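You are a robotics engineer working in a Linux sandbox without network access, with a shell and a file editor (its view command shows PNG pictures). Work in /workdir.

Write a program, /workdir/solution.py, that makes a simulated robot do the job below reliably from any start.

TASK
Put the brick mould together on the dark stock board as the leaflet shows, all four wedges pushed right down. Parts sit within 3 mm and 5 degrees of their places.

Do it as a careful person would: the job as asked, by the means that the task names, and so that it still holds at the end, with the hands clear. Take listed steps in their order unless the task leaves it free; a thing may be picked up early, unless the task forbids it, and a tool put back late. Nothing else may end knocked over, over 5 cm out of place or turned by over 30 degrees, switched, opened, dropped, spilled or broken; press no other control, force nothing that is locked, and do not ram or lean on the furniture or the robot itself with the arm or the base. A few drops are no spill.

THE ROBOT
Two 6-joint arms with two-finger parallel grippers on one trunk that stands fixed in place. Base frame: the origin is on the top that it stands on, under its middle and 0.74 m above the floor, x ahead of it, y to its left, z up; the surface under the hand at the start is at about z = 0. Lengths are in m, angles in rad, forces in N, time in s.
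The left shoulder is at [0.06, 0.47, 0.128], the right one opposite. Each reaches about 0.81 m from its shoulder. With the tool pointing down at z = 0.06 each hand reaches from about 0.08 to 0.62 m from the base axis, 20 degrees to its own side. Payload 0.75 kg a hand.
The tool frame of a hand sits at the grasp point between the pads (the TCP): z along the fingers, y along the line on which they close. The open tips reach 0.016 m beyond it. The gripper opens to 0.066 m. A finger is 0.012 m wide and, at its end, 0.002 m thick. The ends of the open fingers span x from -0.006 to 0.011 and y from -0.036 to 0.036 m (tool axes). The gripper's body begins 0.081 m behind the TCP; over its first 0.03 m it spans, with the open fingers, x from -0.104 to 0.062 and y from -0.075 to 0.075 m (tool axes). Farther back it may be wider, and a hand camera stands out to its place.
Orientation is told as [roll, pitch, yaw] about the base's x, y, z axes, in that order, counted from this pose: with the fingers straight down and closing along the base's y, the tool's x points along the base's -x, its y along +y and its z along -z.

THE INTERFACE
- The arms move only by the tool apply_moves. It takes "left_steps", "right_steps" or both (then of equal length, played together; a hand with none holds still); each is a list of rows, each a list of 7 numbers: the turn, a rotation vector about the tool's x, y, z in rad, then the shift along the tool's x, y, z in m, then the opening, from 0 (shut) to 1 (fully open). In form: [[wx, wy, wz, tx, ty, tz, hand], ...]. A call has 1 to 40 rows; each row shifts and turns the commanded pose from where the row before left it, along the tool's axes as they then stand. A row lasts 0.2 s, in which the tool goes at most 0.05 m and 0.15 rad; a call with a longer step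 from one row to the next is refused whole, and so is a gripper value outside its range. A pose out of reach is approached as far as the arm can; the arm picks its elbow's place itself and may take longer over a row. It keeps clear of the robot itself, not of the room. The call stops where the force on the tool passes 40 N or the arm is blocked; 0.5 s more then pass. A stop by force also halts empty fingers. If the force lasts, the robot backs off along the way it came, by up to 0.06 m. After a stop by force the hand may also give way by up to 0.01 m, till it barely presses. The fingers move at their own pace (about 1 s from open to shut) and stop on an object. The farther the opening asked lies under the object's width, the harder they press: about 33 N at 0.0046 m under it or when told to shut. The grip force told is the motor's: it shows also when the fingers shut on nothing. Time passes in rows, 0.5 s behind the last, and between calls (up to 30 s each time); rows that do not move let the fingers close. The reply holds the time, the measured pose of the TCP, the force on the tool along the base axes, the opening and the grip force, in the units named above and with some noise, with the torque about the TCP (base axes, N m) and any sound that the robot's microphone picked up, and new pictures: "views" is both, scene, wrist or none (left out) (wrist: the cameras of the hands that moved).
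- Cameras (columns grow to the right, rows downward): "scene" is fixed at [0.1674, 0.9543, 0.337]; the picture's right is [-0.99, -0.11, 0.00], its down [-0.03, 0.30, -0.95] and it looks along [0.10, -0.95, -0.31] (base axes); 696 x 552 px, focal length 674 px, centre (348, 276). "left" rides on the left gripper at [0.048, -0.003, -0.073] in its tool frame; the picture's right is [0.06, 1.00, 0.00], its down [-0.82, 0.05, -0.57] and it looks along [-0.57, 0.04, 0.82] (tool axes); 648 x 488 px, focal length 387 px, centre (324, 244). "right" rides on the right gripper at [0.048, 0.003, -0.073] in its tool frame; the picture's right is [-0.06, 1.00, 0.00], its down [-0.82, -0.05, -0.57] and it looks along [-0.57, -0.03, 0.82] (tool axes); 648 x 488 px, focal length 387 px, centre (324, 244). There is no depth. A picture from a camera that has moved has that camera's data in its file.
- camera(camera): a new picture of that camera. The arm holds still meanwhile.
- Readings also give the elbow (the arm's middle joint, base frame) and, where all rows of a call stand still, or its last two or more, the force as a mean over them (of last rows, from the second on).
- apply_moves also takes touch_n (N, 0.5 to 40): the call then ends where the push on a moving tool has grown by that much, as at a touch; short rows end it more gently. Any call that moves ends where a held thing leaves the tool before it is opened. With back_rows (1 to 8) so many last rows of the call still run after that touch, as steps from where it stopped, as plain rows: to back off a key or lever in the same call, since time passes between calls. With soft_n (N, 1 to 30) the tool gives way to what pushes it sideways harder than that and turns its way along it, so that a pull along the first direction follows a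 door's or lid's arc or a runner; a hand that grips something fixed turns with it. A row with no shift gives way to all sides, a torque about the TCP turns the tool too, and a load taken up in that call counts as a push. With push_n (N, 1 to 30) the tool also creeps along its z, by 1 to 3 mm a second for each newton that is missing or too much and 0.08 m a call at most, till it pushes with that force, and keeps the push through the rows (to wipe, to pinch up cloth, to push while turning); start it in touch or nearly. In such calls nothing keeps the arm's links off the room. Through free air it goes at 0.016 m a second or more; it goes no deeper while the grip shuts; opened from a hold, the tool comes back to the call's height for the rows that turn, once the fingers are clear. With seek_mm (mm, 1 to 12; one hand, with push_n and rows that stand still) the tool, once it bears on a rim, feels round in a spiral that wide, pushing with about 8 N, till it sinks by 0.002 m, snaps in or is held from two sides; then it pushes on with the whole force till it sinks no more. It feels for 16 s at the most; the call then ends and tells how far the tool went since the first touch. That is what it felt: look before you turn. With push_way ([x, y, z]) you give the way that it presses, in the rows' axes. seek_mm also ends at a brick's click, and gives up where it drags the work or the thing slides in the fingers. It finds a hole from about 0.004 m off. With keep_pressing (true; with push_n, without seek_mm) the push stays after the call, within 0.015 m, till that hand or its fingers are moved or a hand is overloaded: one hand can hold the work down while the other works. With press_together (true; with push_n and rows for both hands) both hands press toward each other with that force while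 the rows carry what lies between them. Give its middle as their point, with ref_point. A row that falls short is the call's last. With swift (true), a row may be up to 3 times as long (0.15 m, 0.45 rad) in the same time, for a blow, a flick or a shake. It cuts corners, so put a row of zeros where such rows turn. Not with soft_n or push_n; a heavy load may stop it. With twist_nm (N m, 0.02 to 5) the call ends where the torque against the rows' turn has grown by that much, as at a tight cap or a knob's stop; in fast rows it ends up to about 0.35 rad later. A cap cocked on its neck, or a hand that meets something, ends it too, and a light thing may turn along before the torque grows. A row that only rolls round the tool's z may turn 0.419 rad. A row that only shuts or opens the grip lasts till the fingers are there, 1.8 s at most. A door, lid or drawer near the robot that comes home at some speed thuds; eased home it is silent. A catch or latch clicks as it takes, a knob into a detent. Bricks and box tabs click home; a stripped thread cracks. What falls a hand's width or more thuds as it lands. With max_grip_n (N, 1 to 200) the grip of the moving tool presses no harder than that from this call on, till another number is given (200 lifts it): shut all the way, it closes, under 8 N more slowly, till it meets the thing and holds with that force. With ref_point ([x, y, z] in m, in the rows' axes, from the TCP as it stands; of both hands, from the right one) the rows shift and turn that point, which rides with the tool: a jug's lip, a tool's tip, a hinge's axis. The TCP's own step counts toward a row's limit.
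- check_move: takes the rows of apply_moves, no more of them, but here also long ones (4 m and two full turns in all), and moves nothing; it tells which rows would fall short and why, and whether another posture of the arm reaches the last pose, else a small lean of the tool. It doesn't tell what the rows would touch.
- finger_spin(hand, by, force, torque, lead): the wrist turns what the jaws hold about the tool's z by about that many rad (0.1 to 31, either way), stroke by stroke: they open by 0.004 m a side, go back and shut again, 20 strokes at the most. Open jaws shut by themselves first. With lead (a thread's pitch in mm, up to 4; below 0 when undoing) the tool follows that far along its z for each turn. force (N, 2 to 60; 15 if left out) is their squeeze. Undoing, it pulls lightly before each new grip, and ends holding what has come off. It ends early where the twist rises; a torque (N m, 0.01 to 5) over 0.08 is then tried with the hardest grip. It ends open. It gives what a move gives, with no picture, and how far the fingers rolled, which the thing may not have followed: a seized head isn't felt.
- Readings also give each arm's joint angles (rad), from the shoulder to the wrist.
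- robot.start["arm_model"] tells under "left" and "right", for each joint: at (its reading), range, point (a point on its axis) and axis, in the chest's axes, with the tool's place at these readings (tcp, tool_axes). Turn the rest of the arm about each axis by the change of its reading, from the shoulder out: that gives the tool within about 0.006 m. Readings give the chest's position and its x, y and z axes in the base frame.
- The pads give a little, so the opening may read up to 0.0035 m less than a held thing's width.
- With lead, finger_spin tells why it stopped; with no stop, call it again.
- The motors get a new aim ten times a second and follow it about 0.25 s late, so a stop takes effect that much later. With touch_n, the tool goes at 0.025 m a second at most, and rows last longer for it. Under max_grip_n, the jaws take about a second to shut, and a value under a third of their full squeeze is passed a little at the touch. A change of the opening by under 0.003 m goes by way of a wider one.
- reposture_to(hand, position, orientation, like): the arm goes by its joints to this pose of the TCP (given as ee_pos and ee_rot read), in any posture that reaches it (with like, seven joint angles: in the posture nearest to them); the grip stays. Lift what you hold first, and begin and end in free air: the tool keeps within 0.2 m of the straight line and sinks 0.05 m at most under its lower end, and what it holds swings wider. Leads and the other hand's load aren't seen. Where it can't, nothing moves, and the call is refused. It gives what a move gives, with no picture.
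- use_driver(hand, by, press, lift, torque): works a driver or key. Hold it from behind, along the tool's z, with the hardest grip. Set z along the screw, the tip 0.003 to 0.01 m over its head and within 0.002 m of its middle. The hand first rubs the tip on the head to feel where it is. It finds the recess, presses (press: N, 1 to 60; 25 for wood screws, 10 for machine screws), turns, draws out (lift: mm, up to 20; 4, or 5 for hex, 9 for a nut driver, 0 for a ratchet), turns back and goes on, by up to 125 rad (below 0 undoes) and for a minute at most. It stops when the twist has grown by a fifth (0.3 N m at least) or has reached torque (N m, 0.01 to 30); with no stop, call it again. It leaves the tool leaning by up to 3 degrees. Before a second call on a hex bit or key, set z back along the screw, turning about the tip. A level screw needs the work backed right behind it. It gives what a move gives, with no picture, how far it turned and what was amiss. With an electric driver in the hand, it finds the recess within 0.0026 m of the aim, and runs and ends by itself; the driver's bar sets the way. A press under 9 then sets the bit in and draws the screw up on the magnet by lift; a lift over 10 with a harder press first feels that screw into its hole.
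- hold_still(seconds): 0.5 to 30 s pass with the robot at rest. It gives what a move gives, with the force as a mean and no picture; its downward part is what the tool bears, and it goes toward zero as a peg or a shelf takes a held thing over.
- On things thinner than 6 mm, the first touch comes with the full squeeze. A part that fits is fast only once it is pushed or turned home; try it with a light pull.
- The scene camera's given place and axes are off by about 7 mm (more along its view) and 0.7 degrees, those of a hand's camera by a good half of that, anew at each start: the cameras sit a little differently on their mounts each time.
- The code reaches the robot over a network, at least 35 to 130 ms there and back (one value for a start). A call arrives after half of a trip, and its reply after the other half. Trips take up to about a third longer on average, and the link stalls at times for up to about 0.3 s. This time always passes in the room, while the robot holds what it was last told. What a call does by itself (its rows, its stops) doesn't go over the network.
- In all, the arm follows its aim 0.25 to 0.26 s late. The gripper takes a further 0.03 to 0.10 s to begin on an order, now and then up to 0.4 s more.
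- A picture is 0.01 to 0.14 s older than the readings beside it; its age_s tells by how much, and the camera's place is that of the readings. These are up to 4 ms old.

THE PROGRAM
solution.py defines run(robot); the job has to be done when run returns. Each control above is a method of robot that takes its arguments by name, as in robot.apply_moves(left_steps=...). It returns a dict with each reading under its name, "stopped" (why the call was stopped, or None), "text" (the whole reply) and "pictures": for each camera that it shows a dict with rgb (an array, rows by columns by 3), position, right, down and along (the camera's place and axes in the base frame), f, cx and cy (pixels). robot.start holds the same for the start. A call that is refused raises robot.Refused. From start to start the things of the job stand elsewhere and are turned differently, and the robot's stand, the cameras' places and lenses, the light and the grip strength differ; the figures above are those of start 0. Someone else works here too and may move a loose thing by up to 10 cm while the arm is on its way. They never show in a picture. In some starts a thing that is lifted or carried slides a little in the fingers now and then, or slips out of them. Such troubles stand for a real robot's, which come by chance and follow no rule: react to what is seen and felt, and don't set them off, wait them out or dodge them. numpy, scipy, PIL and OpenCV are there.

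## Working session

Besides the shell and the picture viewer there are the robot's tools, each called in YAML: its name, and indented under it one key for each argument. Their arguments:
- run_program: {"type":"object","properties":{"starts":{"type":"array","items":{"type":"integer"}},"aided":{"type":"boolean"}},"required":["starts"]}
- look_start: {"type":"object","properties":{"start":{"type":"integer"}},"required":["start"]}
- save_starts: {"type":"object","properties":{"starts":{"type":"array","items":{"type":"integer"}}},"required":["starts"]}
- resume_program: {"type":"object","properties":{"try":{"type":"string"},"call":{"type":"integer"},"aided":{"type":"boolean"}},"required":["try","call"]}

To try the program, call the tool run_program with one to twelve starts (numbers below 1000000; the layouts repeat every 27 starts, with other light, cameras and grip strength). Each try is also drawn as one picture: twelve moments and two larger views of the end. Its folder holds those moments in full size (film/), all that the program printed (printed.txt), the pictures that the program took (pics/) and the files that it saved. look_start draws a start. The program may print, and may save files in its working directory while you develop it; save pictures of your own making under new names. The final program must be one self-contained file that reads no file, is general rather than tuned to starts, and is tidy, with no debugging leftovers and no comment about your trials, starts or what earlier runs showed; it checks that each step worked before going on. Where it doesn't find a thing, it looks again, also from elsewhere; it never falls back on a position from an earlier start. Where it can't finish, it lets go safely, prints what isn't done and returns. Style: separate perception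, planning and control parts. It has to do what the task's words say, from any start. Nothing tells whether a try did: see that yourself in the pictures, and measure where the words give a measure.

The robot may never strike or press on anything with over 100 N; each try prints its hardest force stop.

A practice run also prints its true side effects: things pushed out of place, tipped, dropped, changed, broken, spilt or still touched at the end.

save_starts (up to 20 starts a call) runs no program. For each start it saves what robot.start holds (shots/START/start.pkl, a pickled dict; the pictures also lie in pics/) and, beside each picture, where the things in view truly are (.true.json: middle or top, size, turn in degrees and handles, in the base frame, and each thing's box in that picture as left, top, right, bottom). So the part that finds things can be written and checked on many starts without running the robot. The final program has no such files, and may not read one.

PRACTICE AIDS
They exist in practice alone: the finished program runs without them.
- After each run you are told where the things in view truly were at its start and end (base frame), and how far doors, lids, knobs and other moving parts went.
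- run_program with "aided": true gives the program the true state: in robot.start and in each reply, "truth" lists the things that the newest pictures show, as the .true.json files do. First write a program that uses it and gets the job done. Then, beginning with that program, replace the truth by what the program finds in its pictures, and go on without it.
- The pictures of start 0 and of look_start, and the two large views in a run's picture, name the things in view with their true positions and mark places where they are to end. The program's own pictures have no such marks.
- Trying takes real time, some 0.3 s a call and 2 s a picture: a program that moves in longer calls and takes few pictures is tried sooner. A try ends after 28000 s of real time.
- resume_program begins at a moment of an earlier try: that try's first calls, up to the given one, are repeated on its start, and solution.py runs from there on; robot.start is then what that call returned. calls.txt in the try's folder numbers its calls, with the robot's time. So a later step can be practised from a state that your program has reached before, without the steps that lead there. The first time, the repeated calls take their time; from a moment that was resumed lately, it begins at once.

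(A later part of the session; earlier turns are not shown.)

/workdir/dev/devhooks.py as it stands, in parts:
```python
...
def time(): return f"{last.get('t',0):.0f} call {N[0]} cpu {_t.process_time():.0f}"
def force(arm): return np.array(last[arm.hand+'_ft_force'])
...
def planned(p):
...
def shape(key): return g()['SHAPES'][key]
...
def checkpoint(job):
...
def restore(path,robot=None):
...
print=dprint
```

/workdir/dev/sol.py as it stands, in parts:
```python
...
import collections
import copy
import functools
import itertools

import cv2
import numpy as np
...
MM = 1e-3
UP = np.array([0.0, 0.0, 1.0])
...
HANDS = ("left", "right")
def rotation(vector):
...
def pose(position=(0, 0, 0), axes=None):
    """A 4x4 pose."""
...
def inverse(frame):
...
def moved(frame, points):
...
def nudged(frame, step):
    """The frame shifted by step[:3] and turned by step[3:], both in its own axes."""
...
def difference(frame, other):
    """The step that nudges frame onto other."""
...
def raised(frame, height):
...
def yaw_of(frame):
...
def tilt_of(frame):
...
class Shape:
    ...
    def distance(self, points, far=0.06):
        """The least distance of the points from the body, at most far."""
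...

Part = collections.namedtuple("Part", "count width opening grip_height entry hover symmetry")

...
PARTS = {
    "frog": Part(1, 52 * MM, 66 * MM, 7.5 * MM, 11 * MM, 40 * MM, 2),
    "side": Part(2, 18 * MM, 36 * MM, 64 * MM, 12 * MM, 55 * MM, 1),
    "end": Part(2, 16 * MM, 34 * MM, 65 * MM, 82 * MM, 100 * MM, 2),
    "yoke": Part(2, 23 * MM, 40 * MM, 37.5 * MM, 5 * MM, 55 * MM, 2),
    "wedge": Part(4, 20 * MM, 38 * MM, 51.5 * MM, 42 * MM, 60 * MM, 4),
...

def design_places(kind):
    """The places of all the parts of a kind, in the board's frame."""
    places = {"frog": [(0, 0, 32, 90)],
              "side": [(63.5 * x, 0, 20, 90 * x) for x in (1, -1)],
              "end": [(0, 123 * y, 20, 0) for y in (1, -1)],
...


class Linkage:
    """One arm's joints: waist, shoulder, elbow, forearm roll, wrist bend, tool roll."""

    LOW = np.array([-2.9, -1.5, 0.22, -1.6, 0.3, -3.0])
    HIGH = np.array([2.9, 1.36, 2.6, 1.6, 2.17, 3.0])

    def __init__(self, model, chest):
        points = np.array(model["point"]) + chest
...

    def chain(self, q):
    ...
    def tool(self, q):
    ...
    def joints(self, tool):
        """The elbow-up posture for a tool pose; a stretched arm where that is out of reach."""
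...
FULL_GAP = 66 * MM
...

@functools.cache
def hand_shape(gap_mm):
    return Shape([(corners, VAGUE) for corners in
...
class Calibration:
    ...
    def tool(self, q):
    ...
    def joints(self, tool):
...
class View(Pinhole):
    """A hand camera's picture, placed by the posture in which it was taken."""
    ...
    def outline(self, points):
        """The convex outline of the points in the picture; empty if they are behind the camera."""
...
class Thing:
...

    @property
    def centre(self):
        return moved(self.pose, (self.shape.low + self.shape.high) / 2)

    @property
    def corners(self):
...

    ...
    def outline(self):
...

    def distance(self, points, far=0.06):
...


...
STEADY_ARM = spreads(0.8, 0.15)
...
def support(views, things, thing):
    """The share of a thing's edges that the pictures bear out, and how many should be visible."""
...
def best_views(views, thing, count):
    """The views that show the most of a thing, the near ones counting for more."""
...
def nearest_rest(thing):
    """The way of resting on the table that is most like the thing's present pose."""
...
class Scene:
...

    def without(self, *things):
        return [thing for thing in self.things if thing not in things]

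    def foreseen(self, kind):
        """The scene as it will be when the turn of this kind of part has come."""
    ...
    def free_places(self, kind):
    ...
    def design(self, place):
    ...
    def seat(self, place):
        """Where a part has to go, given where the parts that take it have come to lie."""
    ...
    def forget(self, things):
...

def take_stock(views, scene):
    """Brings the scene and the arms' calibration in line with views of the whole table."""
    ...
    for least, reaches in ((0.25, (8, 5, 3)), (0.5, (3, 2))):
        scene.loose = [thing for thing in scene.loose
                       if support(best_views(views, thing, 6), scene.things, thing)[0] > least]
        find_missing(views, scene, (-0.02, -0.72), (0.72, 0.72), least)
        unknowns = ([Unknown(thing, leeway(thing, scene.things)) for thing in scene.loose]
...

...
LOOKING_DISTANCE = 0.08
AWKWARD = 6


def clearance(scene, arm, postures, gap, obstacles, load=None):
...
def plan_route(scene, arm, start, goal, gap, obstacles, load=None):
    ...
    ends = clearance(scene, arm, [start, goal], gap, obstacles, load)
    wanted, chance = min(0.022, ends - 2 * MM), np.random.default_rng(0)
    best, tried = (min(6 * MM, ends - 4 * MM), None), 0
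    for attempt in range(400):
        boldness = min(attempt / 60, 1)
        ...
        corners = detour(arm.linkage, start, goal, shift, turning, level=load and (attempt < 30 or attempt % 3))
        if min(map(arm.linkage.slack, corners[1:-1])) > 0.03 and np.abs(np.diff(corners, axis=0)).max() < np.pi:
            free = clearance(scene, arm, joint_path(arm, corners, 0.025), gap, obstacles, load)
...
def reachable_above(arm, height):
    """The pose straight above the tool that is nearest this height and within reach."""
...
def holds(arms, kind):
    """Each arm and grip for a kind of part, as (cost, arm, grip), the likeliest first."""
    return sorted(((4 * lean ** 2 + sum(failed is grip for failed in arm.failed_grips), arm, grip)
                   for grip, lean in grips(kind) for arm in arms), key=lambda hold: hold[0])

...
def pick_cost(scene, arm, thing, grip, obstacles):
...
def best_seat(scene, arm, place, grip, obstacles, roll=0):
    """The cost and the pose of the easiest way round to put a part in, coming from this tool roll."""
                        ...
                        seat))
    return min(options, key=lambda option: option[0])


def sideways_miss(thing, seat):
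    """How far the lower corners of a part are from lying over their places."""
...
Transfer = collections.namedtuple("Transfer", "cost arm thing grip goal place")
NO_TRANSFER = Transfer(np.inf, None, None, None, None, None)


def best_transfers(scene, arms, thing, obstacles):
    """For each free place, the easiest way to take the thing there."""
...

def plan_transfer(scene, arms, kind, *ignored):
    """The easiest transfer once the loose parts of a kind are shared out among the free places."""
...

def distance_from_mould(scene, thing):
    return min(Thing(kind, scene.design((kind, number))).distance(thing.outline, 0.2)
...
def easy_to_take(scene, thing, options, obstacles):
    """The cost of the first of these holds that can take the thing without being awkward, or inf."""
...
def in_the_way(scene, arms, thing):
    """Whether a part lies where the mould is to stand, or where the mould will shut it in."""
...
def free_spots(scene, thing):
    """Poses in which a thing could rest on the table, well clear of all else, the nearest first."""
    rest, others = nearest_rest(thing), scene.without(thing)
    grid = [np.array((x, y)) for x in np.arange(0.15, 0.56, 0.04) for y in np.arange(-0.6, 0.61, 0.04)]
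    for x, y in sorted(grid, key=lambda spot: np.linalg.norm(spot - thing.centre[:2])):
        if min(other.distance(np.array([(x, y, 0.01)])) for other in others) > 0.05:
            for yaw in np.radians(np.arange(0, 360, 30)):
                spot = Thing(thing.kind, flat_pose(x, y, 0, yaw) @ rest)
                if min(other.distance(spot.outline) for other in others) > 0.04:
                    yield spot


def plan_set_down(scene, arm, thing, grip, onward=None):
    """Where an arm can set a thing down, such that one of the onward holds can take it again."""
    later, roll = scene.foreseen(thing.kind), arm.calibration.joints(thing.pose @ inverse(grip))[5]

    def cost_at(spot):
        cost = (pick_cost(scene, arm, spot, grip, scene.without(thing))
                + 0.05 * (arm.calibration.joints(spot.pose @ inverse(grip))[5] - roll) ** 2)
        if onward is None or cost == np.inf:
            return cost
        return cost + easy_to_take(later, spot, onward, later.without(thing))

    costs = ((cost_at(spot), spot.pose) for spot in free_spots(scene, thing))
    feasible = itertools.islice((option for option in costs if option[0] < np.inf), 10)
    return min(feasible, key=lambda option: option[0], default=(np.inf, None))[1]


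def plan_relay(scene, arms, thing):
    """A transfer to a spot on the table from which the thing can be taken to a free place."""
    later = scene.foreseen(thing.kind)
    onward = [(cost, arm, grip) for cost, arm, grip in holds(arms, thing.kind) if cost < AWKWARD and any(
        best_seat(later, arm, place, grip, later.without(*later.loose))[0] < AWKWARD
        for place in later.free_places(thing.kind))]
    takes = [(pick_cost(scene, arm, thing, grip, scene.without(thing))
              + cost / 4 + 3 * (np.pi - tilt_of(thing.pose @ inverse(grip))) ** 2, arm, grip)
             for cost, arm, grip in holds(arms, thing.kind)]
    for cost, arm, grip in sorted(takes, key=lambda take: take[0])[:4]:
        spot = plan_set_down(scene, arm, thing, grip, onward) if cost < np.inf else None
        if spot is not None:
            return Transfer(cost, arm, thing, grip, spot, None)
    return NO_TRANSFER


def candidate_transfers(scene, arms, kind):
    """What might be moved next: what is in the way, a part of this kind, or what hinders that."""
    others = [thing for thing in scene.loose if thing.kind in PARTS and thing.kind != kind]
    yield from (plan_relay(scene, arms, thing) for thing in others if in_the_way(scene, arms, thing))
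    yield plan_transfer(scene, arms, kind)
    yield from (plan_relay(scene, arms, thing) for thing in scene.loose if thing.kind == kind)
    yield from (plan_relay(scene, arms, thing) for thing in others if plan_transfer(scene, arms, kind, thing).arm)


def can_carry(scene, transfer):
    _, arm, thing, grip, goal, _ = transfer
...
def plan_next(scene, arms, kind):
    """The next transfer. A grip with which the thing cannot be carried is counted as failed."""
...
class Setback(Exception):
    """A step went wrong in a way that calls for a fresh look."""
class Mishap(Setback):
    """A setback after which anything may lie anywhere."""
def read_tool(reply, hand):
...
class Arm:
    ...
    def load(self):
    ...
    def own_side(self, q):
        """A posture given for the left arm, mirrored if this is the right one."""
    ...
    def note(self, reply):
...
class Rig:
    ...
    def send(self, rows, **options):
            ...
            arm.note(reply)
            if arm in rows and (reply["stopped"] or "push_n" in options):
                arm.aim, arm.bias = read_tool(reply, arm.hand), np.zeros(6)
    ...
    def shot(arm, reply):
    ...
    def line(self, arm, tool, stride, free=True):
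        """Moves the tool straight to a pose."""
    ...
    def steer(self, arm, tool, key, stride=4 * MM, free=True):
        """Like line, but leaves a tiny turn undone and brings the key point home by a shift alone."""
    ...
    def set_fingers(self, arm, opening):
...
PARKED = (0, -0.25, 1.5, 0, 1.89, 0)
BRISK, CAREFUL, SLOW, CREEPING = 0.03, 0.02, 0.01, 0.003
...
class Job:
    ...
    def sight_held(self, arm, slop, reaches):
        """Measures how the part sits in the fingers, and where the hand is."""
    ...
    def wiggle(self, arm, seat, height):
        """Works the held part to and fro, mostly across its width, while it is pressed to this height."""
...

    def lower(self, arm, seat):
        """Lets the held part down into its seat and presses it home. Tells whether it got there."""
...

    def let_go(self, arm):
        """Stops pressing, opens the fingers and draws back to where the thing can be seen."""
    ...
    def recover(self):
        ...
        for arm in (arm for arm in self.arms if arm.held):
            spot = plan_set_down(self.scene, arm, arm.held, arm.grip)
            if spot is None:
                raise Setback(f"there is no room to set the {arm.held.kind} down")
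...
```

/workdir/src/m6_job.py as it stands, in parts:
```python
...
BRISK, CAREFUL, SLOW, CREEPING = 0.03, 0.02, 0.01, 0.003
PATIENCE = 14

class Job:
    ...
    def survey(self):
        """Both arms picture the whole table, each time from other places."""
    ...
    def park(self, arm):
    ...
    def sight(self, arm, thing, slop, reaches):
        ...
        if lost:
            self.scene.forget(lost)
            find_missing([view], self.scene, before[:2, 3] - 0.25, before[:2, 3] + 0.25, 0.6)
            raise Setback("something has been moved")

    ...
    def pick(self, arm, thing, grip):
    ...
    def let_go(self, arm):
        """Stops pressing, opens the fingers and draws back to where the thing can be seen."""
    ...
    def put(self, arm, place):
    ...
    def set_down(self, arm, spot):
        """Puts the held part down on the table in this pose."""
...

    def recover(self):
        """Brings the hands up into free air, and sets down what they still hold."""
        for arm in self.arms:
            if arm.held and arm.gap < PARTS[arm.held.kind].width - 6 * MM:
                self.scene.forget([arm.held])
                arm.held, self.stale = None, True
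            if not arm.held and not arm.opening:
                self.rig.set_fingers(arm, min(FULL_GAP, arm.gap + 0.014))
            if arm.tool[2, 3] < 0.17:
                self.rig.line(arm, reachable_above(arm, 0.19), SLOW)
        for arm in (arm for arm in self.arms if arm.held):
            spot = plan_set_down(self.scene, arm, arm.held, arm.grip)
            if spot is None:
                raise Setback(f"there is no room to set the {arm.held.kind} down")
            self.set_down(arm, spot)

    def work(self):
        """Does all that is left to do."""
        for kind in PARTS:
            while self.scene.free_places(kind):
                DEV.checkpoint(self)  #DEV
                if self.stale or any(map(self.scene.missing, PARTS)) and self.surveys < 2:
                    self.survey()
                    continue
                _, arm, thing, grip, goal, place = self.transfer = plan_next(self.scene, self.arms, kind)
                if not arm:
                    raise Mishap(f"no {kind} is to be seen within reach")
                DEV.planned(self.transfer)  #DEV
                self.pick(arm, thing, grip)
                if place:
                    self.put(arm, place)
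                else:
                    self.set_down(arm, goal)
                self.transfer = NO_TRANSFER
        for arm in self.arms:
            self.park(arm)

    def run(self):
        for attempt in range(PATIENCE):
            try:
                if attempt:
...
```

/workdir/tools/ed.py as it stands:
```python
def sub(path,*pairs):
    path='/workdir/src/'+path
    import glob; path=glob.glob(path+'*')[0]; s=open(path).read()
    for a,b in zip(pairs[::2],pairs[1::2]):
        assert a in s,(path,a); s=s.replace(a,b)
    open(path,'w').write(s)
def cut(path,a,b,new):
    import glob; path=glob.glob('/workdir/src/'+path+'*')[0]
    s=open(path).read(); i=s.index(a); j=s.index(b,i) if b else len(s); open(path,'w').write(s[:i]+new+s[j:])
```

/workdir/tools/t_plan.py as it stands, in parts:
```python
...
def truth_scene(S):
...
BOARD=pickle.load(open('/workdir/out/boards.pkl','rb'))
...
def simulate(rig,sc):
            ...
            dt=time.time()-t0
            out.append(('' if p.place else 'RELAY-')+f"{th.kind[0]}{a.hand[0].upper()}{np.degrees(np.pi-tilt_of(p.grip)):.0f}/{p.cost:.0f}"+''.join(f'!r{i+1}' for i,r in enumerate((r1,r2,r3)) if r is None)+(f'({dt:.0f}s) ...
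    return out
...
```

```bash
cd /workdir/tools && cat > drift.py <<'EOF'
from off import *
import glob,re
rows=[]
for d in sorted(sum((glob.glob(f'/workdir/runs/{p}_*') for p in sys.argv[1:]),[])):
    L=[x for x in load(d) if x[0]!='note']; st=L[0][2]
    for h in HANDS:
        link=Linkage(st['arm_model'][h],np.array(st['chest position'])); aim=read_tool(st,h); A=[aim]
        for n,k,r in L[1:]:
            for row in k.get(h+'_steps',[]): aim=nudged(aim,np.r_[row[3:6],row[:3]])
            if r['stopped'] and h+'_steps' in k: aim=read_tool(r,h)
            A.append(aim)
        n=lambda i:len(L[i][1].get(h+'_steps',[]))
        for i in range(2,len(L)-1):
            if n(i)==22 and 3<=n(i+1)<=8 and n(i-1)<23 and L[i][2][h+'_finger_gap']<.017 and L[i][2][h+'_grip_force']>10 and L[i][2][h+'_ee_pos'][2]>.15:
                T0,T1=(read_tool(L[j][2],h) for j in (i,i+1)); q0,q1=link.joints(T0),link.joints(T1)
                key=np.array([0,0,.077]); dd=(moved(T1,key)-moved(T0,key))*1e3; R=rotation((0,0,-q0[0]))
                print(d[-4:],h[0],'q',q0[[1,2,4]].round(2),'d',(R@dd).round(1),'dq',((q1-q0)*1e3).round(1),'dcmd',((link.joints(A[i+1])-link.joints(A[i]))*1e3).round(1)); rows.append(R@dd)
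print(np.mean(rows,0),np.std(rows,0))
EOF
python3 drift.py 018 019 020
```

```text
rt27 l q [0.59 0.98 1.44] d [ -0.6  -0.2 -14.3] dq [ -1.    0.5  46.9   2.3 -45.2  -7.7] dcmd [ -3.3   1.   56.2   3.8 -51.5 -13.3]
rt27 r q [0.5  1.11 1.54] d [  1.7  -0.3 -13.8] dq [ -0.6   9.   32.7   0.  -41.7  -0.8] dcmd [ -0.1  23.8  46.4   0.3 -46.3   0.1]
rt29 l q [0.48 1.14 1.43] d [ -0.9   1.  -13.5] dq [ -0.5   0.6  45.1   5.8 -45.2 -14. ] dcmd [  3.5  21.   51.6   2.6 -48.8  -9.1]
rt29 r q [0.34 1.34 1.39] d [  1.3   0.4 -13. ] dq [ -0.8   6.   35.4   0.6 -44.9   4.2] dcmd [ -0.7  22.2  49.8  -3.1 -50.5   9.6]
rt35 l q [0.48 1.15 1.44] d [ -1.6   1.8 -15.7] dq [  0.5  -0.5  54.2   7.1 -52.4 -10.4] dcmd [  0.4  21.1  55.6   2.8 -53.1  -8. ]
rt35 l q [0.47 1.14 1.45] d [ -0.    0.5 -14.6] dq [  0.9   5.1  41.2   1.1 -44.4  -1.8] dcmd [  0.9  23.   50.2   0.1 -49.5  -7.7]
rt35 r q [0.63 0.9  1.61] d [  1.5   0.6 -13.9] dq [  0.6   1.5  44.    1.  -48.3  -5. ] dcmd [ -0.5   0.3  56.9   0.3 -52.2   0.7]
rt37 l q [0.34 1.34 1.36] d [  0.4   1.  -13.1] dq [  4.3   3.3  39.6  -1.6 -46.9   1.1] dcmd [  3.1  25.2  47.9   3.5 -51.   -7.8]
rt37 r q [0.73 0.75 1.52] d [-0.1  1.  -9.5] dq [  1.5  -7.9  45.2   0.3 -40.   10.2] dcmd [  0.1 -24.1  52.4   0.1 -43.9   8.4]
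rt41 l q [0.49 1.12 1.44] d [ -0.6  -0.2 -15.2] dq [ -0.5  -1.6  53.4   1.4 -54.7  -2.5] dcmd [  0.4   1.2  56.2  -2.4 -55.5  -1.4]
rt41 r q [0.38 1.27 1.49] d [  0.3  -0.2 -13.2] dq [ -0.6   5.4  36.8   0.2 -42.2  -0.8] dcmd [ -0.9  21.9  50.    0.4 -49.9  -1.4]
rt43 l q [0.84 0.63 1.48] d [  0.1  -1.2 -11.8] dq [ -1.2 -16.6  69.4   0.2 -57.8 -25.1] dcmd [ -3.3 -34.4  76.8   5.4 -59.6 -28.6]
rt43 r q [0.29 1.39 1.45] d [  0.6   0.9 -14.5] dq [ -5.4   4.7  42.5  10.7 -51.5 -10.4] dcmd [ -5.4  24.1  48.5   5.8 -50.9  -8.2]
rt47 l q [0.12 1.61 1.33] d [  1.1   1.  -13.5] dq [  3.5   8.3  36.5   0.3 -48.6  -0.2] dcmd [  3.7  22.4  48.    2.6 -52.   -7.8]
rt47 r q [0.82 0.58 1.66] d [  0.    0.4 -16.5] dq [  1.1 -17.1  85.7  -0.2 -70.8   8.4] dcmd [  3.4 -34.8  83.8  -0.4 -66.   13.4]
rt48 l q [0.88 0.5  1.57] d [  2.1  -0.3 -23.1] dq [ -0.2   3.2  70.8   0.2 -63.6 -18.8] dcmd [  3.3 -29.3  82.2  -3.1 -64.7 -17.4]
rt48 r q [0.09 1.69 1.07] d [  0.9  -0.1 -12.2] dq [ -3.3   9.3  31.5  -2.8 -43.3   7.8] dcmd [  0.5  26.1  40.6  -9.3 -45.8  18.5]
rt42 l q [0.53 1.05 1.54] d [ -0.8  -0.2 -14.5] dq [ -2.5   0.2  48.1   3.5 -47.3  -1.9] dcmd [ -2.8  21.   57.3  -0.4 -54.8  -3.7]
rt42 r q [0.69 0.82 1.67] d [  0.   -0.8 -12.8] dq [ -2.   -1.7  45.5   0.9 -43.1   0.7] dcmd [ -3.4 -25.7  63.5   0.5 -53.5  -1.2]
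rt43 l q [0.83 0.64 1.47] d [ -0.3  -0.9 -15.2] dq [ -0.   -5.5  59.2  -1.4 -48.9 -22.2] dcmd [ -0.1 -29.7  72.8   4.2 -56.4 -25.7]
rt43 r q [0.29 1.39 1.45] d [ -0.1   0.8 -12.4] dq [  1.9   2.7  38.2   0.2 -43.6   3.4] dcmd [  3.4  21.6  49.2  -0.5 -50.5   4.7]
rt44 l q [0.7  0.78 1.69] d [  0.5  -0.3 -11.2] dq [  2.6  -9.   52.6  -5.4 -49.3  13.8] dcmd [  3.4 -27.7  66.7  -2.8 -59.2  10.1]
rt44 r q [0.52 1.07 1.58] d [ -0.5   1.8 -14.6] dq [  6.8  -1.3  50.7  -4.2 -50.9   1.5] dcmd [  3.7   0.7  56.4  -0.1 -52.3   5.7]
rt53 l q [0.72 0.75 1.69] d [ -0.7  -0.8 -10.7] dq [ -0.1 -14.6  60.1  -2.7 -51.3   0.4] dcmd [ -0.3 -27.1  67.7  -0.3 -56.9   0.1]
rt53 r q [0.5  1.11 1.52] d [  1.2   1.4 -15.6] dq [ -1.3   6.3  42.5   7.  -50.1   0.4] dcmd [ -3.1  26.1  49.9   4.1 -49.3  -4.5]
rt56 l q [0.56 1.01 1.56] d [  0.5   3.2 -12.5] dq [  7.9   0.5  40.9  -1.7 -43.9  -4. ] dcmd [  4.    0.5  56.6  -0.1 -52.9  -5.7]
rt56 l q [0.45 1.22 1.37] d [ -0.3   0.4 -13.4] dq [  1.6   6.7  34.9   1.  -38.3 -15. ] dcmd [  0.3  25.1  46.3   5.9 -45.8 -18.1]
rt56 l q [0.46 1.19 1.38] d [  1.4  -0.1 -15.9] dq [  0.5  16.   29.    0.2 -38.7  -8.7] dcmd [ -3.1  25.1  47.8   4.4 -49.5 -13.1]
rt56 l q [0.48 1.17 1.4 ] d [  2.6  -2.  -14.8] dq [ -3.9   9.2  36.2   1.  -49.9  -9.4] dcmd [ -0.6  25.   47.4   3.2 -54.  -10.1]
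rt56 l q [0.49 1.11 1.46] d [ -2.7   0.3 -17.8] dq [  1.5   5.   51.1  -0.7 -44.7  -2.5] dcmd [ -0.3  26.3  52.1   0.4 -50.   -8.3]
rt56 l q [0.46 1.21 1.35] d [  0.7   0.1 -14.9] dq [ -0.3   6.3  41.2   4.1 -48.4 -13.7] dcmd [ -0.3  26.   43.7   4.7 -44.2 -14.8]
rt56 l q [0.43 1.25 1.3 ] d [ -0.2  -1.2 -19.7] dq [ -0.9  13.2  46.    1.4 -52.  -10. ] dcmd [ -3.2  26.   50.4   6.8 -51.1 -14.3]
rt56 l q [0.42 1.29 1.26] d [ -0.1   0.9 -17.7] dq [  1.5  15.1  37.3   5.9 -43.9 -13.5] dcmd [  3.6  26.2  50.2   7.5 -52.4 -19.5]
rt56 l q [0.49 1.12 1.43] d [ -1.9   0.  -17.7] dq [  0.7  -1.7  61.6   0.5 -59.1  -6.6] dcmd [ -0.2  -0.1  60.8   3.7 -56.  -11.4]
rt56 l q [0.49 1.16 1.39] d [ -0.4  -0.9 -16.5] dq [ -1.1   7.7  43.4   0.3 -46.9 -10.5] dcmd [ -3.2  23.2  55.3   3.8 -55.  -12.5]
rt56 l q [0.48 1.2  1.35] d [ -1.2  -1.  -16.5] dq [ -0.2   6.8  44.3  -1.  -45.9  -9.9] dcmd [ -3.3  22.8  50.9   5.  -50.3 -15. ]
rt56 l q [0.47 1.24 1.31] d [ -1.3   2.3 -13.2] dq [  6.8   6.4  34.1  -0.7 -37.   -0.5] dcmd [  3.3  25.1  43.3   4.9 -43.7 -12.6]
rt56 l q [0.57 0.97 1.62] d [ -0.8   0.3 -19.6] dq [ -0.2  13.8  44.    1.5 -41.7   2.9] dcmd [ -3.4  26.5  53.5   3.3 -48.9   0.5]
rt56 l q [0.52 1.06 1.51] d [ -0.   -0.2 -14. ] dq [ -0.8   2.7  42.7   0.8 -44.3  -4.3] dcmd [  0.3  22.8  49.8   0.3 -48.5  -6.1]
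rt56 l q [0.49 1.12 1.44] d [ -0.7  -0.2 -14.4] dq [ -2.9   3.   43.9   5.2 -43.5 -22.8] dcmd [ -4.4  21.5  53.9   7.  -52.  -17.6]
rt56 r q [0.4  1.24 1.51] d [ -1.2  -0.3 -13.5] dq [ -0.9   1.9  42.5   0.  -42.   -1.6] dcmd [ -0.3  20.7  50.2  -0.6 -48.5   0.9]
rt56 r q [0.43 1.19 1.57] d [  0.9  -1.6 -14.4] dq [ -1.5   9.   35.4  -3.5 -42.   -1.1] dcmd [  0.5  22.5  50.9   0.1 -50.5  -0.9]
rt56 r q [0.38 1.26 1.48] d [  0.2   0.1 -16.4] dq [ -0.7  10.2  40.6   0.9 -46.1   2.4] dcmd [  0.7  24.7  52.1  -0.8 -54.5   7.5]
rt64 l q [0.41 1.23 1.49] d [  0.9  -0.7 -15.5] dq [ -0.2   6.5  42.8  -2.1 -51.1  -3.7] dcmd [  0.4  23.8  51.4  -0.3 -53.    0.8]
rt64 r q [0.73 0.75 1.52] d [  0.2  -1.3 -13.8] dq [ -5.1  -0.6  46.    4.7 -43.3   0.4] dcmd [ -4.5 -26.1  64.2   0.5 -54.9   6.3]
rt75 l q [0.82 0.66 1.42] d [ -0.6   2.7 -19.6] dq [  5.3  -5.8  74.8   3.1 -63.7 -14.6] dcmd [  4.2 -32.1  81.8   4.9 -63.8 -27.1]
rt75 r q [0.49 1.17 1.75] d [  1.7   0.4 -16.5] dq [  0.1  11.7  38.    0.3 -49.9  -1.4] dcmd [  0.5  28.8  44.9  -3.9 -49.7 -10.9]
[  0.066   0.18  -14.822] [1.062 1.076 2.498]
```

```bash
cd /workdir && python3 - <<'EOF'
import sys; sys.path.insert(0,'/workdir/tools')
from ed import *
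sub('m2a','''    """One arm's joints: waist, shoulder, elbow, forearm roll, wrist bend, tool roll."""

    LOW = np.array([-2.9, -1.5, 0.22, -1.6, 0.3, -3.0])''','''    """One arm's joints: waist, shoulder, elbow, forearm roll, wrist bend, tool roll.

    The limits keep the elbow well bent, as a nearly straight arm follows its commands badly.
    """

    LOW = np.array([-2.9, -1.5, 0.38, -1.6, 0.3, -3.0])''')
sub('m4','''    wanted, chance = min(0.022, ends - 2 * MM), np.random.default_rng(0)
    best, tried = (min(6 * MM, ends - 4 * MM), None), 0
    for attempt in range(400):''','''    wanted, chance = min(0.022, ends - 2 * MM), np.random.default_rng(0)
    best, tried = (np.clip(ends - 4 * MM, 0, 6 * MM), None), 0
    for attempt in range(400):''')
sub('m4','''        if min(map(arm.linkage.slack, corners[1:-1])) > 0.03 and''','''        if min(map(arm.linkage.slack, corners[1:-1])) > 0 and''')
cut('m4','def plan_transfer(','def distance_from_mould','''def roundabout_cost(scene, arms, thing, place):
    """A guess at the cost of a transfer with a fresh grip on the way; it grows with the reach."""
    nearest = min(arms, key=lambda arm: np.linalg.norm(arm.linkage.shoulder - thing.centre))
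    return 40 * np.linalg.norm(scene.design(place)[:3, 3] - nearest.linkage.shoulder)


def plan_transfer(scene, arms, kind, *ignored):
    """The easiest transfer once the loose parts of a kind are shared out among the free places."""
    things, places = scene.loose_ones(kind), scene.free_places(kind)
    if not things:
        return NO_TRANSFER
    table = [best_transfers(scene, arms, thing, scene.without(thing, *ignored)) for thing in things]
    costs = [[min(transfer.cost, roundabout_cost(scene, arms, thing, place)) for transfer, place in zip(row, places)]
             for row, thing in zip(table, things)]
    return min((table[row][column] for row, column in zip(*linear_sum_assignment(costs))), key=cost_of)


''')
sub('m4','''NO_TRANSFER = Transfer(np.inf, None, None, None, None, None)
''','''NO_TRANSFER = Transfer(np.inf, None, None, None, None, None)
''')
sub('m4','''AWKWARD = 6
''','''AWKWARD = 6
cost_of = operator.itemgetter(0)
''')
sub('m0','import itertools\n','import itertools\nimport operator\n')
cut('m4','def plan_set_down(','def can_carry','''def plan_set_down(scene, arm, thing, grip, onward=None):
    """The cost and the pose of a spot to set a thing down on, where an onward hold can take it."""
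    later, roll = scene.foreseen(thing.kind), arm.calibration.joints(thing.pose @ inverse(grip))[5]

    def cost_at(spot):
        cost = (pick_cost(scene, arm, spot, grip, scene.without(thing))
                + 0.05 * (arm.calibration.joints(spot.pose @ inverse(grip))[5] - roll) ** 2)
        if onward is None or cost == np.inf:
            return cost
        return cost + easy_to_take(later, spot, onward, later.without(thing))

    options = ((cost_at(spot), spot.pose) for spot in free_spots(scene, thing))
    feasible = (option for option in options if cost_of(option) < np.inf)
    return min(itertools.islice(feasible, 12), key=cost_of, default=(np.inf, None))


def plan_relay(scene, arms, thing):
    """A transfer to a spot on the table from which the thing can be taken to a free place."""
    later = scene.foreseen(thing.kind)
    onward = sorted(((cost + min(cost_of(best_seat(later, arm, place, grip, later.without(*later.loose)))
                                 for place in later.free_places(thing.kind)), arm, grip)
                     for cost, arm, grip in holds(arms, thing.kind) if cost < AWKWARD), key=cost_of)
    takes = [(pick_cost(scene, arm, thing, grip, scene.without(thing))
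              + cost / 4 + 3 * (np.pi - tilt_of(thing.pose @ inverse(grip))) ** 2, arm, grip)
             for cost, arm, grip in holds(arms, thing.kind)]
    for cost, arm, grip in sorted((take for take in takes if cost_of(take) < np.inf), key=cost_of)[:4]:
        extra, spot = plan_set_down(scene, arm, thing, grip, onward)
        if extra < np.inf:
            return Transfer(cost + extra, arm, thing, grip, spot, None)
    return NO_TRANSFER


def candidate_transfers(scene, arms, kind):
    """What might be moved next: what is in the way, a part of this kind, or what hinders that."""
    others = [thing for thing in scene.loose if thing.kind in PARTS and thing.kind != kind]
    yield from (plan_relay(scene, arms, thing) for thing in others if in_the_way(scene, arms, thing))
    direct = plan_transfer(scene, arms, kind)
    if direct.cost > AWKWARD:
        relays = (plan_relay(scene, arms, thing) for thing in scene.loose_ones(kind))
        yield from (relay for relay in relays if relay.cost < direct.cost)
    yield direct
    yield from (plan_relay(scene, arms, thing) for thing in others if plan_transfer(scene, arms, kind, thing).arm)


''')
sub('m4','key=lambda hold: hold[0])','key=cost_of)')
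sub('m4','return min(options, key=lambda option: option[0])','return min(options, key=cost_of)')
sub('m3e','''    def without(self, *things):''','''    def loose_ones(self, kind):
        return [thing for thing in self.loose if thing.kind == kind]

    def without(self, *things):''')
sub('m6','''            spot = plan_set_down(self.scene, arm, arm.held, arm.grip)
''','''            _, spot = plan_set_down(self.scene, arm, arm.held, arm.grip)
''')
EOF
export OMP_NUM_THREADS=1 OPENBLAS_NUM_THREADS=1; python3 tools/build.py dev; cd tools; sed -i 's|/{p.cost:.0f}"+|/{p.cost:.0f}"+(f"[{q2[2]:.2f}]" if q2[2]<.65 else "")+|' t_plan.py; (timeout 560 python3 t_plan.py 7 16 21 11 20 19 0 1 2 3 4 5 6 > ../out/p1.txt 2>&1 &); timeout 560 python3 t_plan.py 8 9 10 12 13 14 15 17 18 22 23 24 25 26 > ../out/p2.txt 2>&1; sleep 45; cat ../out/p1.txt ../out/p2.txt
```

```text
1782 lines
7 [ 0.38 -0.13] fR0/1 sR10/1 sL30/5[0.50] eR0/1 eL30/2 yR0/2 yL20/2 wR0/1(10s) wR10/1 wL10/1 wL30/3 29
16 [ 0.38 -0.13] RELAY-wR45/5(20s) RELAY-yR0/1 fR0/1 sR10/1 RELAY-sL10/5 sL30/4[0.50](9s) eR0/1 eL30/2 yR0/1 yL20/2 wR0/1(10s) wR10/1(7s) wL10/1 wL30/2 65
21 [ 0.38 -0.13] fR0/1 sR10/1 RELAY-sL0/5 sL30/4[0.50] eR20/2 eL30/2 yR0/1 yL20/2 wR0/1(12s) wR10/1(9s) wL10/1 wL30/2 39
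11 [0.38 0.12] fL0/1 sL10/1 sR30/5[0.60] eL0/1 eR25/2[0.63] yL10/1 yR20/2 wL0/1(12s) wR10/1(8s) wL10/1 wR30/2 32
20 [0.33 0.12] fL0/1 sL0/1 sR25/3[0.63] eL10/1 eR20/2 yL0/1 yR10/1 wR10/1(7s) wL0/1 wL10/1 RELAY-wR70/5(10s) wR30/2 33
19 [0.38 0.07] fL0/1 sL10/2 RELAY-sR0/3 sR20/2 eL0/1 eR10/1 yR10/1 yL10/2 wL0/1(13s) wR0/1(8s) wL10/1 wR20/1 37
0 [ 0.38 -0.03] fR10/1 sL10/2 sR20/2 eR0/1 eL10/1 yL10/1 yR0/2 wR0/1(11s) wL0/1(6s) wR10/1 wL20/1 30
1 [0.33 0.07] fL0/1 sL10/1 sR20/2 eR10/1 eL0/1 yL0/1 yR0/1 wR0/1(12s) wL0/1(7s) wL0/1 wR10/1 32
2 [ 0.33 -0.03] fR25/5 sL10/1 sR10/1 eL0/1 eR0/1 yR10/1 RELAY-yR20/5 yL10/1 wL0/1(11s) wR0/1(7s) wL10/1 wR25/2 34
3 [0.38 0.07] RELAY-wR10/3(16s) fL0/1 sL10/2 sR20/2 eL0/1 eR10/1 yL0/1 yR10/2 wL10/1(9s) wR10/1 wL20/1 wR35/3 41
4 [0.38 0.07] fL10/3 sL10/2 sR20/2 eL10/1 eR10/1 yL0/1 yR10/1 wL0/1(10s) wR0/1 wL10/1 wR20/2 27
5 [ 0.33 -0.03] fR10/1 sL10/1 sR10/1 eL0/1 eR10/1 yR0/1 yL20/2 wL0/1(8s) wR10/1 wR0/1 wL0/3 24
8 [0.38 0.02] fL10/1 sR10/2 sL25/2 eR0/1 eL0/1 yL0/1 yR0/1 wR0/1(8s) wR25/2 wL25/2 wL30/2 23
9 [ 0.33 -0.03] fR0/1 sL10/1 sR10/2 eL0/1 eR0/1 yR0/1 yL0/1 wL0/1(11s) wR10/1(8s) wL10/1 wR0/1 33
10 [0.38 0.07] RELAY-yL0/2 fL0/1 sL10/2[0.65] sR20/3[0.63] eL0/1 eR10/1 yL0/1 yR10/1 wL0/1(9s) wR0/1 wL10/1 wR25/2 29
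12 [0.38 0.02] fL10/1 sR10/1 sL25/2 eL0/1 eR0/1 yR0/1 yL0/1 wL0/1(9s) wR0/1 wL10/2 wR10/4 26
13 [0.38 0.02] fL10/1 sR10/1 sL25/2 eL0/1 eR0/1 yR0/1 yL0/1 wR0/1(10s) wL10/1(7s) wL10/1 wR20/1 30
14 [ 0.33 -0.03] fR20/2 sL10/1 sR10/1 eR0/1 eL0/1 yR0/1 yL10/1 wL0/1(11s) wR10/1(7s) wL10/1 wR0/1 31
15 [0.38 0.02] fL10/1 sR10/1 sL25/2 eR0/1 eL0/1 yR0/1 yL0/1 wL0/1(10s) wR0/1(6s) wL10/1 wedge:NONE 28
17 [ 0.38 -0.03] fR10/1 sL10/2 sR20/2 eR0/1 eL10/1 yR0/1 yL0/1 wR0/1(9s) wL0/1 wL10/1 wedge:NONE 23
18 [ 0.38 -0.08] fR0/1 sR10/1 sL25/2 eR0/1 eL10/2[0.64] yR0/1 yL10/1 wL10/1(11s) wR0/1(7s) wR0/1 wL20/2 30
22 [0.33 0.07] fL0/1 sL10/1 sR10/2[0.54] eR10/1 eL0/1 yR0/1 yL10/2 wR0/1(10s) wL0/1 wL0/1 wR40/3 26
23 [0.38 0.07] fL10/1 sL10/2 sR20/2 eR10/1 eL20/2 yR10/1 yL10/1 wR0/1(12s) wL0/1(7s) wL20/1 wR20/2 32
24 [0.38 0.02] fL10/1 sR10/1 sL25/2 eL0/1 eR0/1 yL0/1 yR0/1 wL0/1(10s) wR0/1(6s) wL10/1 wR20/1 28
25 [ 0.38 -0.03] fR10/1 sL10/2 sR20/2 eR0/1 eL10/1 yL0/1 yR0/1 wL0/1(10s) wR10/1 wR10/1 wL20/1 26
26 [ 0.38 -0.03] fR10/1 sL10/2 sR20/2 eL10/1 eR0/1 yL0/1 yR0/1 wR0/1(8s) wR10/1 wL10/1 wL35/7 29
```

```bash
cd /workdir/tools && cat > c46.py <<'EOF'
from t_plan import *
for S in map(int,sys.argv[1:]):
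    rig,sc=truth_scene(S); sc.board=Thing('board',pose((BOARD[S][0],BOARD[S][1]*1.1,0)))
    for a in rig.arms: a.q=a.own_side(PARKED)
    out=[]
    for kind in ('frog','side'):
        n=0
        while sc.free_places(kind) and n<6:
            n+=1; t0=time.time(); p=plan_next(sc,rig.arms,kind)
            if not p.arm: out.append('NONE'); break
            p.thing.pose=p.goal
            if p.place: sc.loose.remove(p.thing); sc.placed[p.place]=p.thing
            out.append(f"{p.thing.kind} {p.arm.hand} {np.degrees(np.pi-tilt_of(p.grip)):.0f} c{p.cost:.1f} {p.place or (p.goal[:2,3].round(2),round(np.degrees(yaw_of(p.goal))))} {time.time()-t0:.0f}s")
    print(S,out,flush=True)
EOF
export OMP_NUM_THREADS=1 OPENBLAS_NUM_THREADS=1; (python3 c46.py 7 16 > ../out/p1.txt 2>&1 &); python3 c46.py 21 11 20; sleep 20; cat ../out/p1.txt
```

```text
21 ["frog right 0 c0.9 ('frog', 0) 1s", "side right 10 c1.1 ('side', 0) 1s", 'side left 10 c5.9 (array([ 0.19, -0.08]), 90) 23s', "side right 0 c1.2 ('side', 1) 1s"]
11 ["frog left 0 c0.8 ('frog', 0) 0s", "side left 10 c1.2 ('side', 0) 1s", 'side right 0 c2.5 (array([ 0.15, -0.04]), -90) 3s', "side left 10 c1.0 ('side', 1) 0s"]
20 ["frog left 0 c0.7 ('frog', 0) 0s", "side left 0 c0.9 ('side', 0) 1s", "side right 30 c3.3 ('side', 1) 1s"]
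7 ["frog right 0 c0.8 ('frog', 0) 1s", "side right 0 c1.4 ('side', 0) 1s", 'side left 0 c1.8 (array([0.15, 0.  ]), -120) 2s', "side right 0 c0.9 ('side', 1) 0s"]
```

```bash
cd /workdir/tools && cat ../out/p1.txt; cat > c46.py <<'EOF'
from off import *
import devhooks as DEV,glob,re
for d in ('020_start75','020_start46','019_start43'):
    d='/workdir/runs/'+d; L=[x for x in load(d) if x[0]!='note']
    for n in list(map(int,re.findall(r'survey \d+ call (\d+)',open(d+'/dev.txt').read())))[1:4]:
        try: job=DEV.restore(f'{d}/ck{n:03d}.pkl')
        except Exception as e: print(n,e); continue
        views=[]
        for i in range(n-7,n):
            r=L[i][2]
            for a in job.arms: a.note(r)
            views+=[View(job.rig.shot(a,r)) for a in job.arms]
        sc=job.scene
        print(d[-2:],n,[(p[0][0]+str(p[1]),*np.round(support(best_views(views,t,6),sc.things,t),2).tolist()) for p,t in sc.placed.items()])
EOF
python3 c46.py
```

```text
7 ["frog right 0 c0.8 ('frog', 0) 1s", "side right 0 c1.4 ('side', 0) 1s", 'side left 0 c1.8 (array([0.15, 0.  ]), -120) 2s', "side right 0 c0.9 ('side', 1) 0s"]
16 ['wedge right 45 c4.8 (array([0.19, 0.  ]), -60) 20s', 'yoke right 0 c1.4 (array([ 0.47, -0.56]), 0) 3s', "frog right 0 c0.8 ('frog', 0) 0s", "side right 0 c1.1 ('side', 0) 1s", 'NONE']
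75 108 [('f0', 0.89, 520.17), ('s0', 0.04, 639.33)]
75 280 [('f0', 0.83, 534.23), ('s0', 0.04, 592.49), ('s1', 0.65, 521.81), ('e0', 0.8, 267.44), ('e1', 0.65, 294.44)]
46 64 [('f0', 0.91, 564.45), ('s1', 0.91, 665.35)]
46 72 [('f0', 0.81, 619.72), ('s1', 0.83, 596.54)]
46 80 [('f0', 0.83, 616.34), ('s1', 0.87, 676.81)]
82 Transfer.__new__() missing 1 required positional argument: 'place'
331 Transfer.__new__() missing 1 required positional argument: 'place'
342 Transfer.__new__() missing 1 required positional argument: 'place'
```

```bash
cd /workdir && python3 - <<'EOF'
import sys; sys.path.insert(0,'/workdir/tools')
from ed import *
sub('m4','''    """Poses in which a thing could rest on the table, well clear of all else, the nearest first."""
    rest, others = nearest_rest(thing), scene.without(thing)
    grid = [np.array((x, y)) for x in np.arange(0.15, 0.56, 0.04) for y in np.arange(-0.6, 0.61, 0.04)]
''','''    """Poses in which a thing could rest on the table, well clear of all else, the nearest first.

    The middle of the table is kept free for as long as a side may have to change hands there.
    """
    rest, others = nearest_rest(thing), scene.without(thing)
    reserved = 0.26 * bool(thing.kind != "side" and scene.free_places("side"))
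    grid = [np.array((x, y)) for x in np.arange(0.15, 0.56, 0.04) for y in np.arange(-0.6, 0.61, 0.04)
            if abs(y) >= reserved]
''')
sub('m4','''    if direct.cost > AWKWARD:
        relays = (plan_relay(scene, arms, thing) for thing in scene.loose_ones(kind))
        yield from (relay for relay in relays if relay.cost < direct.cost)''','''    if direct.cost > EASY:
        relays = (plan_relay(scene, arms, thing) for thing in scene.loose_ones(kind))
        yield from (relay for relay in relays if relay.cost + 1 < direct.cost)''')
sub('m4','AWKWARD = 6\n','EASY, AWKWARD = 4, 6\n')
sub('m3e','''        scene.loose = [thing for thing in scene.loose
                       if support(best_views(views, thing, 6), scene.things, thing)[0] > least]
''','''        scene.forget([thing for thing in scene.movables if not borne_out(views, scene, thing, least)])
''')
sub('m3e','''def take_stock(views, scene):''','''def borne_out(views, scene, thing, least):
    """Whether a thing is where it is thought to be. A placed part gets the benefit of the doubt."""
    share, visible = support(best_views(views, thing, 6), scene.things, thing)
    return share > least or thing not in scene.loose and (share > 0.15 or visible < 50)


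def take_stock(views, scene):''')
cut('m6','    def lower(self, arm, seat):','    def let_go','''    def sink(self, arm, seat, height):
        """Moves the held part towards this height over its seat, and tells the height it got to."""
        key = moved(arm.grip, arm.held.shape.low * UP)
        self.rig.steer(arm, raised(seat @ inverse(arm.grip), height), key, CREEPING, free=False)
        print(f"   lower {height * 1e3:.0f} at {height_over(arm.held, seat) * 1e3:.1f} miss {sideways_miss(arm.held, seat) * 1e3:.1f}", DEV.force(arm))  #DEV
        return height_over(arm.held, seat)

    def enter(self, arm, seat):
        """Lets the held part a little way into its guides. One that catches shifts in the fingers."""
        entry = PARTS[arm.held.kind].entry
        if self.sink(arm, seat, entry - 7 * MM) > entry - 4.5 * MM:
            self.sink(arm, seat, entry - 10 * MM)
        expected = arm.held.pose
        self.sight_held(arm, STEADY_ARM, (8, 4, 3))
        return np.linalg.norm(difference(expected, arm.held.pose)[:3]) < 3 * MM

    def lower(self, arm, seat):
        """Lets the held part down into its seat and presses it home. Tells whether it got there."""
        kind, part = arm.held.kind, PARTS[arm.held.kind]
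        heights = list(np.arange(part.entry - 7 * MM, 3 * MM, -0.025))
        if len(heights) > 1:
            if not self.enter(arm, seat):
                return False
            del heights[0]
        for height in heights + [-part.press]:
            left, allowed = self.sink(arm, seat, height), height + 5.5 * MM if height > 0 else 1.5 * MM
            if left > allowed or kind == "yoke" and left > -0.5 * MM:
                self.wiggle(arm, seat, left - 7 * MM)
                print(f"   wiggled at {height_over(arm.held, seat) * 1e3:.1f} miss {sideways_miss(arm.held, seat) * 1e3:.1f}", DEV.force(arm))  #DEV
                if height_over(arm.held, seat) > allowed:
                    return False
        return True

''')
sub('m4','''def sideways_miss(thing, seat):''','''def height_over(thing, seat):
    return thing.pose[2, 3] - seat[2, 3]


def sideways_miss(thing, seat):''')
sub('m1b' if False else 'm1a','''Part = collections.namedtuple("Part", "count width opening grip_height entry hover symmetry")''','''Part = collections.namedtuple("Part", "count width opening grip_height entry hover press symmetry")''') if 'Part = ' in open('/workdir/src/m1a_solids.py').read() else None
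EOF
grep -n "Part\b" src/*.py | head
```

```text
src/m1b_parts.py:1:Part = collections.namedtuple("Part", "count width opening grip_height entry hover symmetry")
src/m1b_parts.py:6:    "frog": Part(1, 52 * MM, 66 * MM, 7.5 * MM, 11 * MM, 40 * MM, 2),
src/m1b_parts.py:7:    "side": Part(2, 18 * MM, 36 * MM, 64 * MM, 12 * MM, 55 * MM, 1),
src/m1b_parts.py:8:    "end": Part(2, 16 * MM, 34 * MM, 65 * MM, 82 * MM, 100 * MM, 2),
src/m1b_parts.py:9:    "yoke": Part(2, 23 * MM, 40 * MM, 37.5 * MM, 5 * MM, 55 * MM, 2),
src/m1b_parts.py:10:    "wedge": Part(4, 20 * MM, 38 * MM, 51.5 * MM, 42 * MM, 60 * MM, 4),
```

```bash
cd /workdir && python3 - <<'EOF'
import sys; sys.path.insert(0,'/workdir/tools')
from ed import *
cut('m1b','Part = collections','def design_places','''Part = collections.namedtuple("Part", "count symmetry width opening grip_height entry hover press")

# In the leaflet's order. The entry is how far above its seat a part first meets what guides it,
# the hover how far above its seat it arrives, and the press how far below it the hand aims.
PARTS = {
    "frog": Part(1, 2, 52 * MM, 66 * MM, 7.5 * MM, 11 * MM, 40 * MM, 4 * MM),
    "side": Part(2, 1, 18 * MM, 36 * MM, 64 * MM, 12 * MM, 55 * MM, 4 * MM),
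    "end": Part(2, 2, 16 * MM, 34 * MM, 65 * MM, 82 * MM, 100 * MM, 4 * MM),
    "yoke": Part(2, 2, 23 * MM, 40 * MM, 37.5 * MM, 5 * MM, 55 * MM, 4 * MM),
    "wedge": Part(4, 4, 20 * MM, 38 * MM, 51.5 * MM, 42 * MM, 60 * MM, 7 * MM),
}


''')
s=open('src/m6_job.py').read()
s=s[:s.index('    def recover(self):')]+'''    def recover(self):
        """Brings the hands up into free air, and sets down what they still hold."""
        for arm in self.arms:
            if arm.held and arm.gap < PARTS[arm.held.kind].width - 6 * MM:
                self.scene.forget([arm.held])
                arm.held, self.stale = None, True
            if not arm.held and not arm.opening:
                self.rig.set_fingers(arm, min(FULL_GAP, arm.gap + 0.014))
            if arm.tool[2, 3] < 0.17:
                self.rig.line(arm, reachable_above(arm, 0.19), SLOW)
        for arm in (arm for arm in self.arms if arm.held):
            _, spot = plan_set_down(self.scene, arm, arm.held, arm.grip)
            if spot is None:
                raise Setback(f"there is no room to set the {arm.held.kind} down")
            self.set_down(arm, spot)

    def advance(self, kind):
        """Puts a part of this kind in, or moves a thing so that this can be done."""
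        _, arm, thing, grip, goal, place = self.transfer = plan_next(self.scene, self.arms, kind)
        if not arm:
            raise Mishap(f"no {kind} is to be seen within reach")
        DEV.planned(self.transfer)  #DEV
        self.pick(arm, thing, grip)
        if place:
            self.put(arm, place)
        else:
            self.set_down(arm, goal)
        self.transfer = NO_TRANSFER

    def work(self):
        """Does all that is left to do, and looks the finished mould over."""
        for _ in range(MOST_STEPS):
            DEV.checkpoint(self)  #DEV
            if self.stale or any(map(self.scene.missing, PARTS)) and self.surveys < 2:
                self.survey()
            elif self.scene.left_to_do:
                self.advance(self.scene.left_to_do[0])
                self.stale = not self.scene.left_to_do
            else:
                return

    def give_up(self):
        """Lowers what is still held onto what lies under it, and takes the hands away."""
        for arm in self.arms:
            with contextlib.suppress(Setback):
                if arm.held:
                    self.rig.line(arm, raised(arm.tool, -room_below(self.scene, arm.held)), SLOW, free=False)
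                    self.let_go(arm)
                self.park(arm)

    def run(self):
        for attempt in range(PATIENCE + 1):
            try:
                if attempt:
                    self.recover()
                if attempt < PATIENCE:
                    self.work()
                break
            except Setback as setback:
                print("Setback:", setback)
                self.stale |= isinstance(setback, Mishap)
                if self.transfer.arm:
                    self.transfer.arm.failed_grips.append(self.transfer.grip)
                self.transfer = NO_TRANSFER
        self.give_up()
        left = self.scene.left_to_do
        print("Not done, still to be put in: " + ", ".join(left) if left else "Done: the mould is together.")


def run(robot):
    return DEV.run(robot)  #DEV
    Job(robot).run()
'''
s=s.replace('''    def give_up(self):
        """Lowers what is still held onto what lies under it, and takes the hands away."""''','''    def withdraw(self):
        """Lowers anything still held onto what lies under it, and takes the hands away."""''').replace('self.give_up()','self.withdraw()')
s=s.replace('PATIENCE = 14','PATIENCE, MOST_STEPS = 16, 30')
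s=s.replace('''            self.scene.forget(lost)
''','''            self.scene.forget(lost)
            self.transfer = NO_TRANSFER
''')
open('src/m6_job.py','w').write(s)
sub('m0','import copy\n','import contextlib\nimport copy\n')
sub('m3e','''    def loose_ones(self, kind):''','''    @property
    def left_to_do(self):
        return [kind for kind in PARTS for _ in self.free_places(kind)]

    def loose_ones(self, kind):''')
sub('m4','''@functools.cache
def grips(kind):''','''def room_below(scene, thing):
    """How far a thing can sink before it meets the table or another thing."""
    drops = np.arange(0, thing.outline[:, 2].min(), 2 * MM)
    return next((drop for drop in drops if any(other.distance(thing.outline - UP * drop) < 0
                                               for other in scene.without(thing))), max(drops, default=0))


@functools.cache
def grips(kind):''')
sub('m5','''            if arm in rows and (reply["stopped"] or "push_n" in options):''','''            if arm in rows and reply["stopped"]:''')
EOF
export OMP_NUM_THREADS=1 OPENBLAS_NUM_THREADS=1; python3 tools/build.py dev; cd tools; cat > c46.py <<'EOF'
from t_plan import *
for S in map(int,sys.argv[1:]):
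    rig,sc=truth_scene(S); sc.board=Thing('board',pose((BOARD[S][0],BOARD[S][1]*1.1,0))); print(S,' '.join(simulate(rig,sc)))
EOF
(timeout 500 python3 t_plan.py 7 16 21 11 10 > ../out/p1.txt 2>&1 &); timeout 500 python3 c46.py 16 21 3 2; sleep 30; cat ../out/p1.txt
```

```text
1842 lines
16 RELAY-wR45/5(20s) RELAY-yR0/1 fR0/1 sR0/1 RELAY-sL10/3(14s) sR10/1 eR0/1 eL35/3[0.64] yR0/1 yL20/2 wR0/1(9s) wR10/1 wR10/1 wL35/3
21 fR0/1 sR10/1 RELAY-sL10/6(26s) sR0/1 eR20/2 eL35/3[0.64] yR0/1 yL20/2 wR0/1(11s) wR10/1(8s) wL10/1 wL30/3[0.64]
3 fL0/1 sL10/1 sR25/2 eL0/1 eR10/1 yL0/1 yR10/2 wL10/1(7s) wL20/1 wR35/3 wR35/4(7s)
2 fR25/5 sL10/1 sR10/1 eL0/1 eR0/1 yR10/1 RELAY-yR20/4 yL0/1 wL0/1(11s) wR0/1(7s) wL10/1 wR25/2
7 [ 0.38 -0.13] fR0/1 sR10/1 RELAY-sL0/2 sR10/1 eR0/1 eL30/2 yR0/2 yL20/2 wR0/1(10s) wR10/1 wL10/1 wL30/3 31
16 [ 0.38 -0.13] RELAY-wR45/5(18s) RELAY-yR0/1 fR0/1 sR10/1 RELAY-sL10/3 sR10/1 eR0/1 eL30/2 yR0/1 yL20/2 wR0/1(9s) wR10/1 wR20/1 wL30/2 53
21 [ 0.38 -0.13] fR0/1 sR10/1 RELAY-sL0/5 sL30/4[0.50] eR20/2 eL30/2 yR0/1 yL20/2 wR0/1(11s) wR10/1(7s) wL10/1 wL30/2 36
11 [0.38 0.12] fL0/1 sL10/1 RELAY-sR0/3 sL10/1 eL0/1 eR25/2[0.63] yL10/1 yR20/2 wL0/1(11s) wR10/1(7s) wL10/1 wR30/2 34
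10 [0.38 0.07] RELAY-yL0/2 fL0/1 sL10/2[0.65] sR20/3[0.63] eL0/1 eR10/1 yL0/1 yR10/1 wL0/1(8s) wR0/1 wL10/1 wR25/2 29
```

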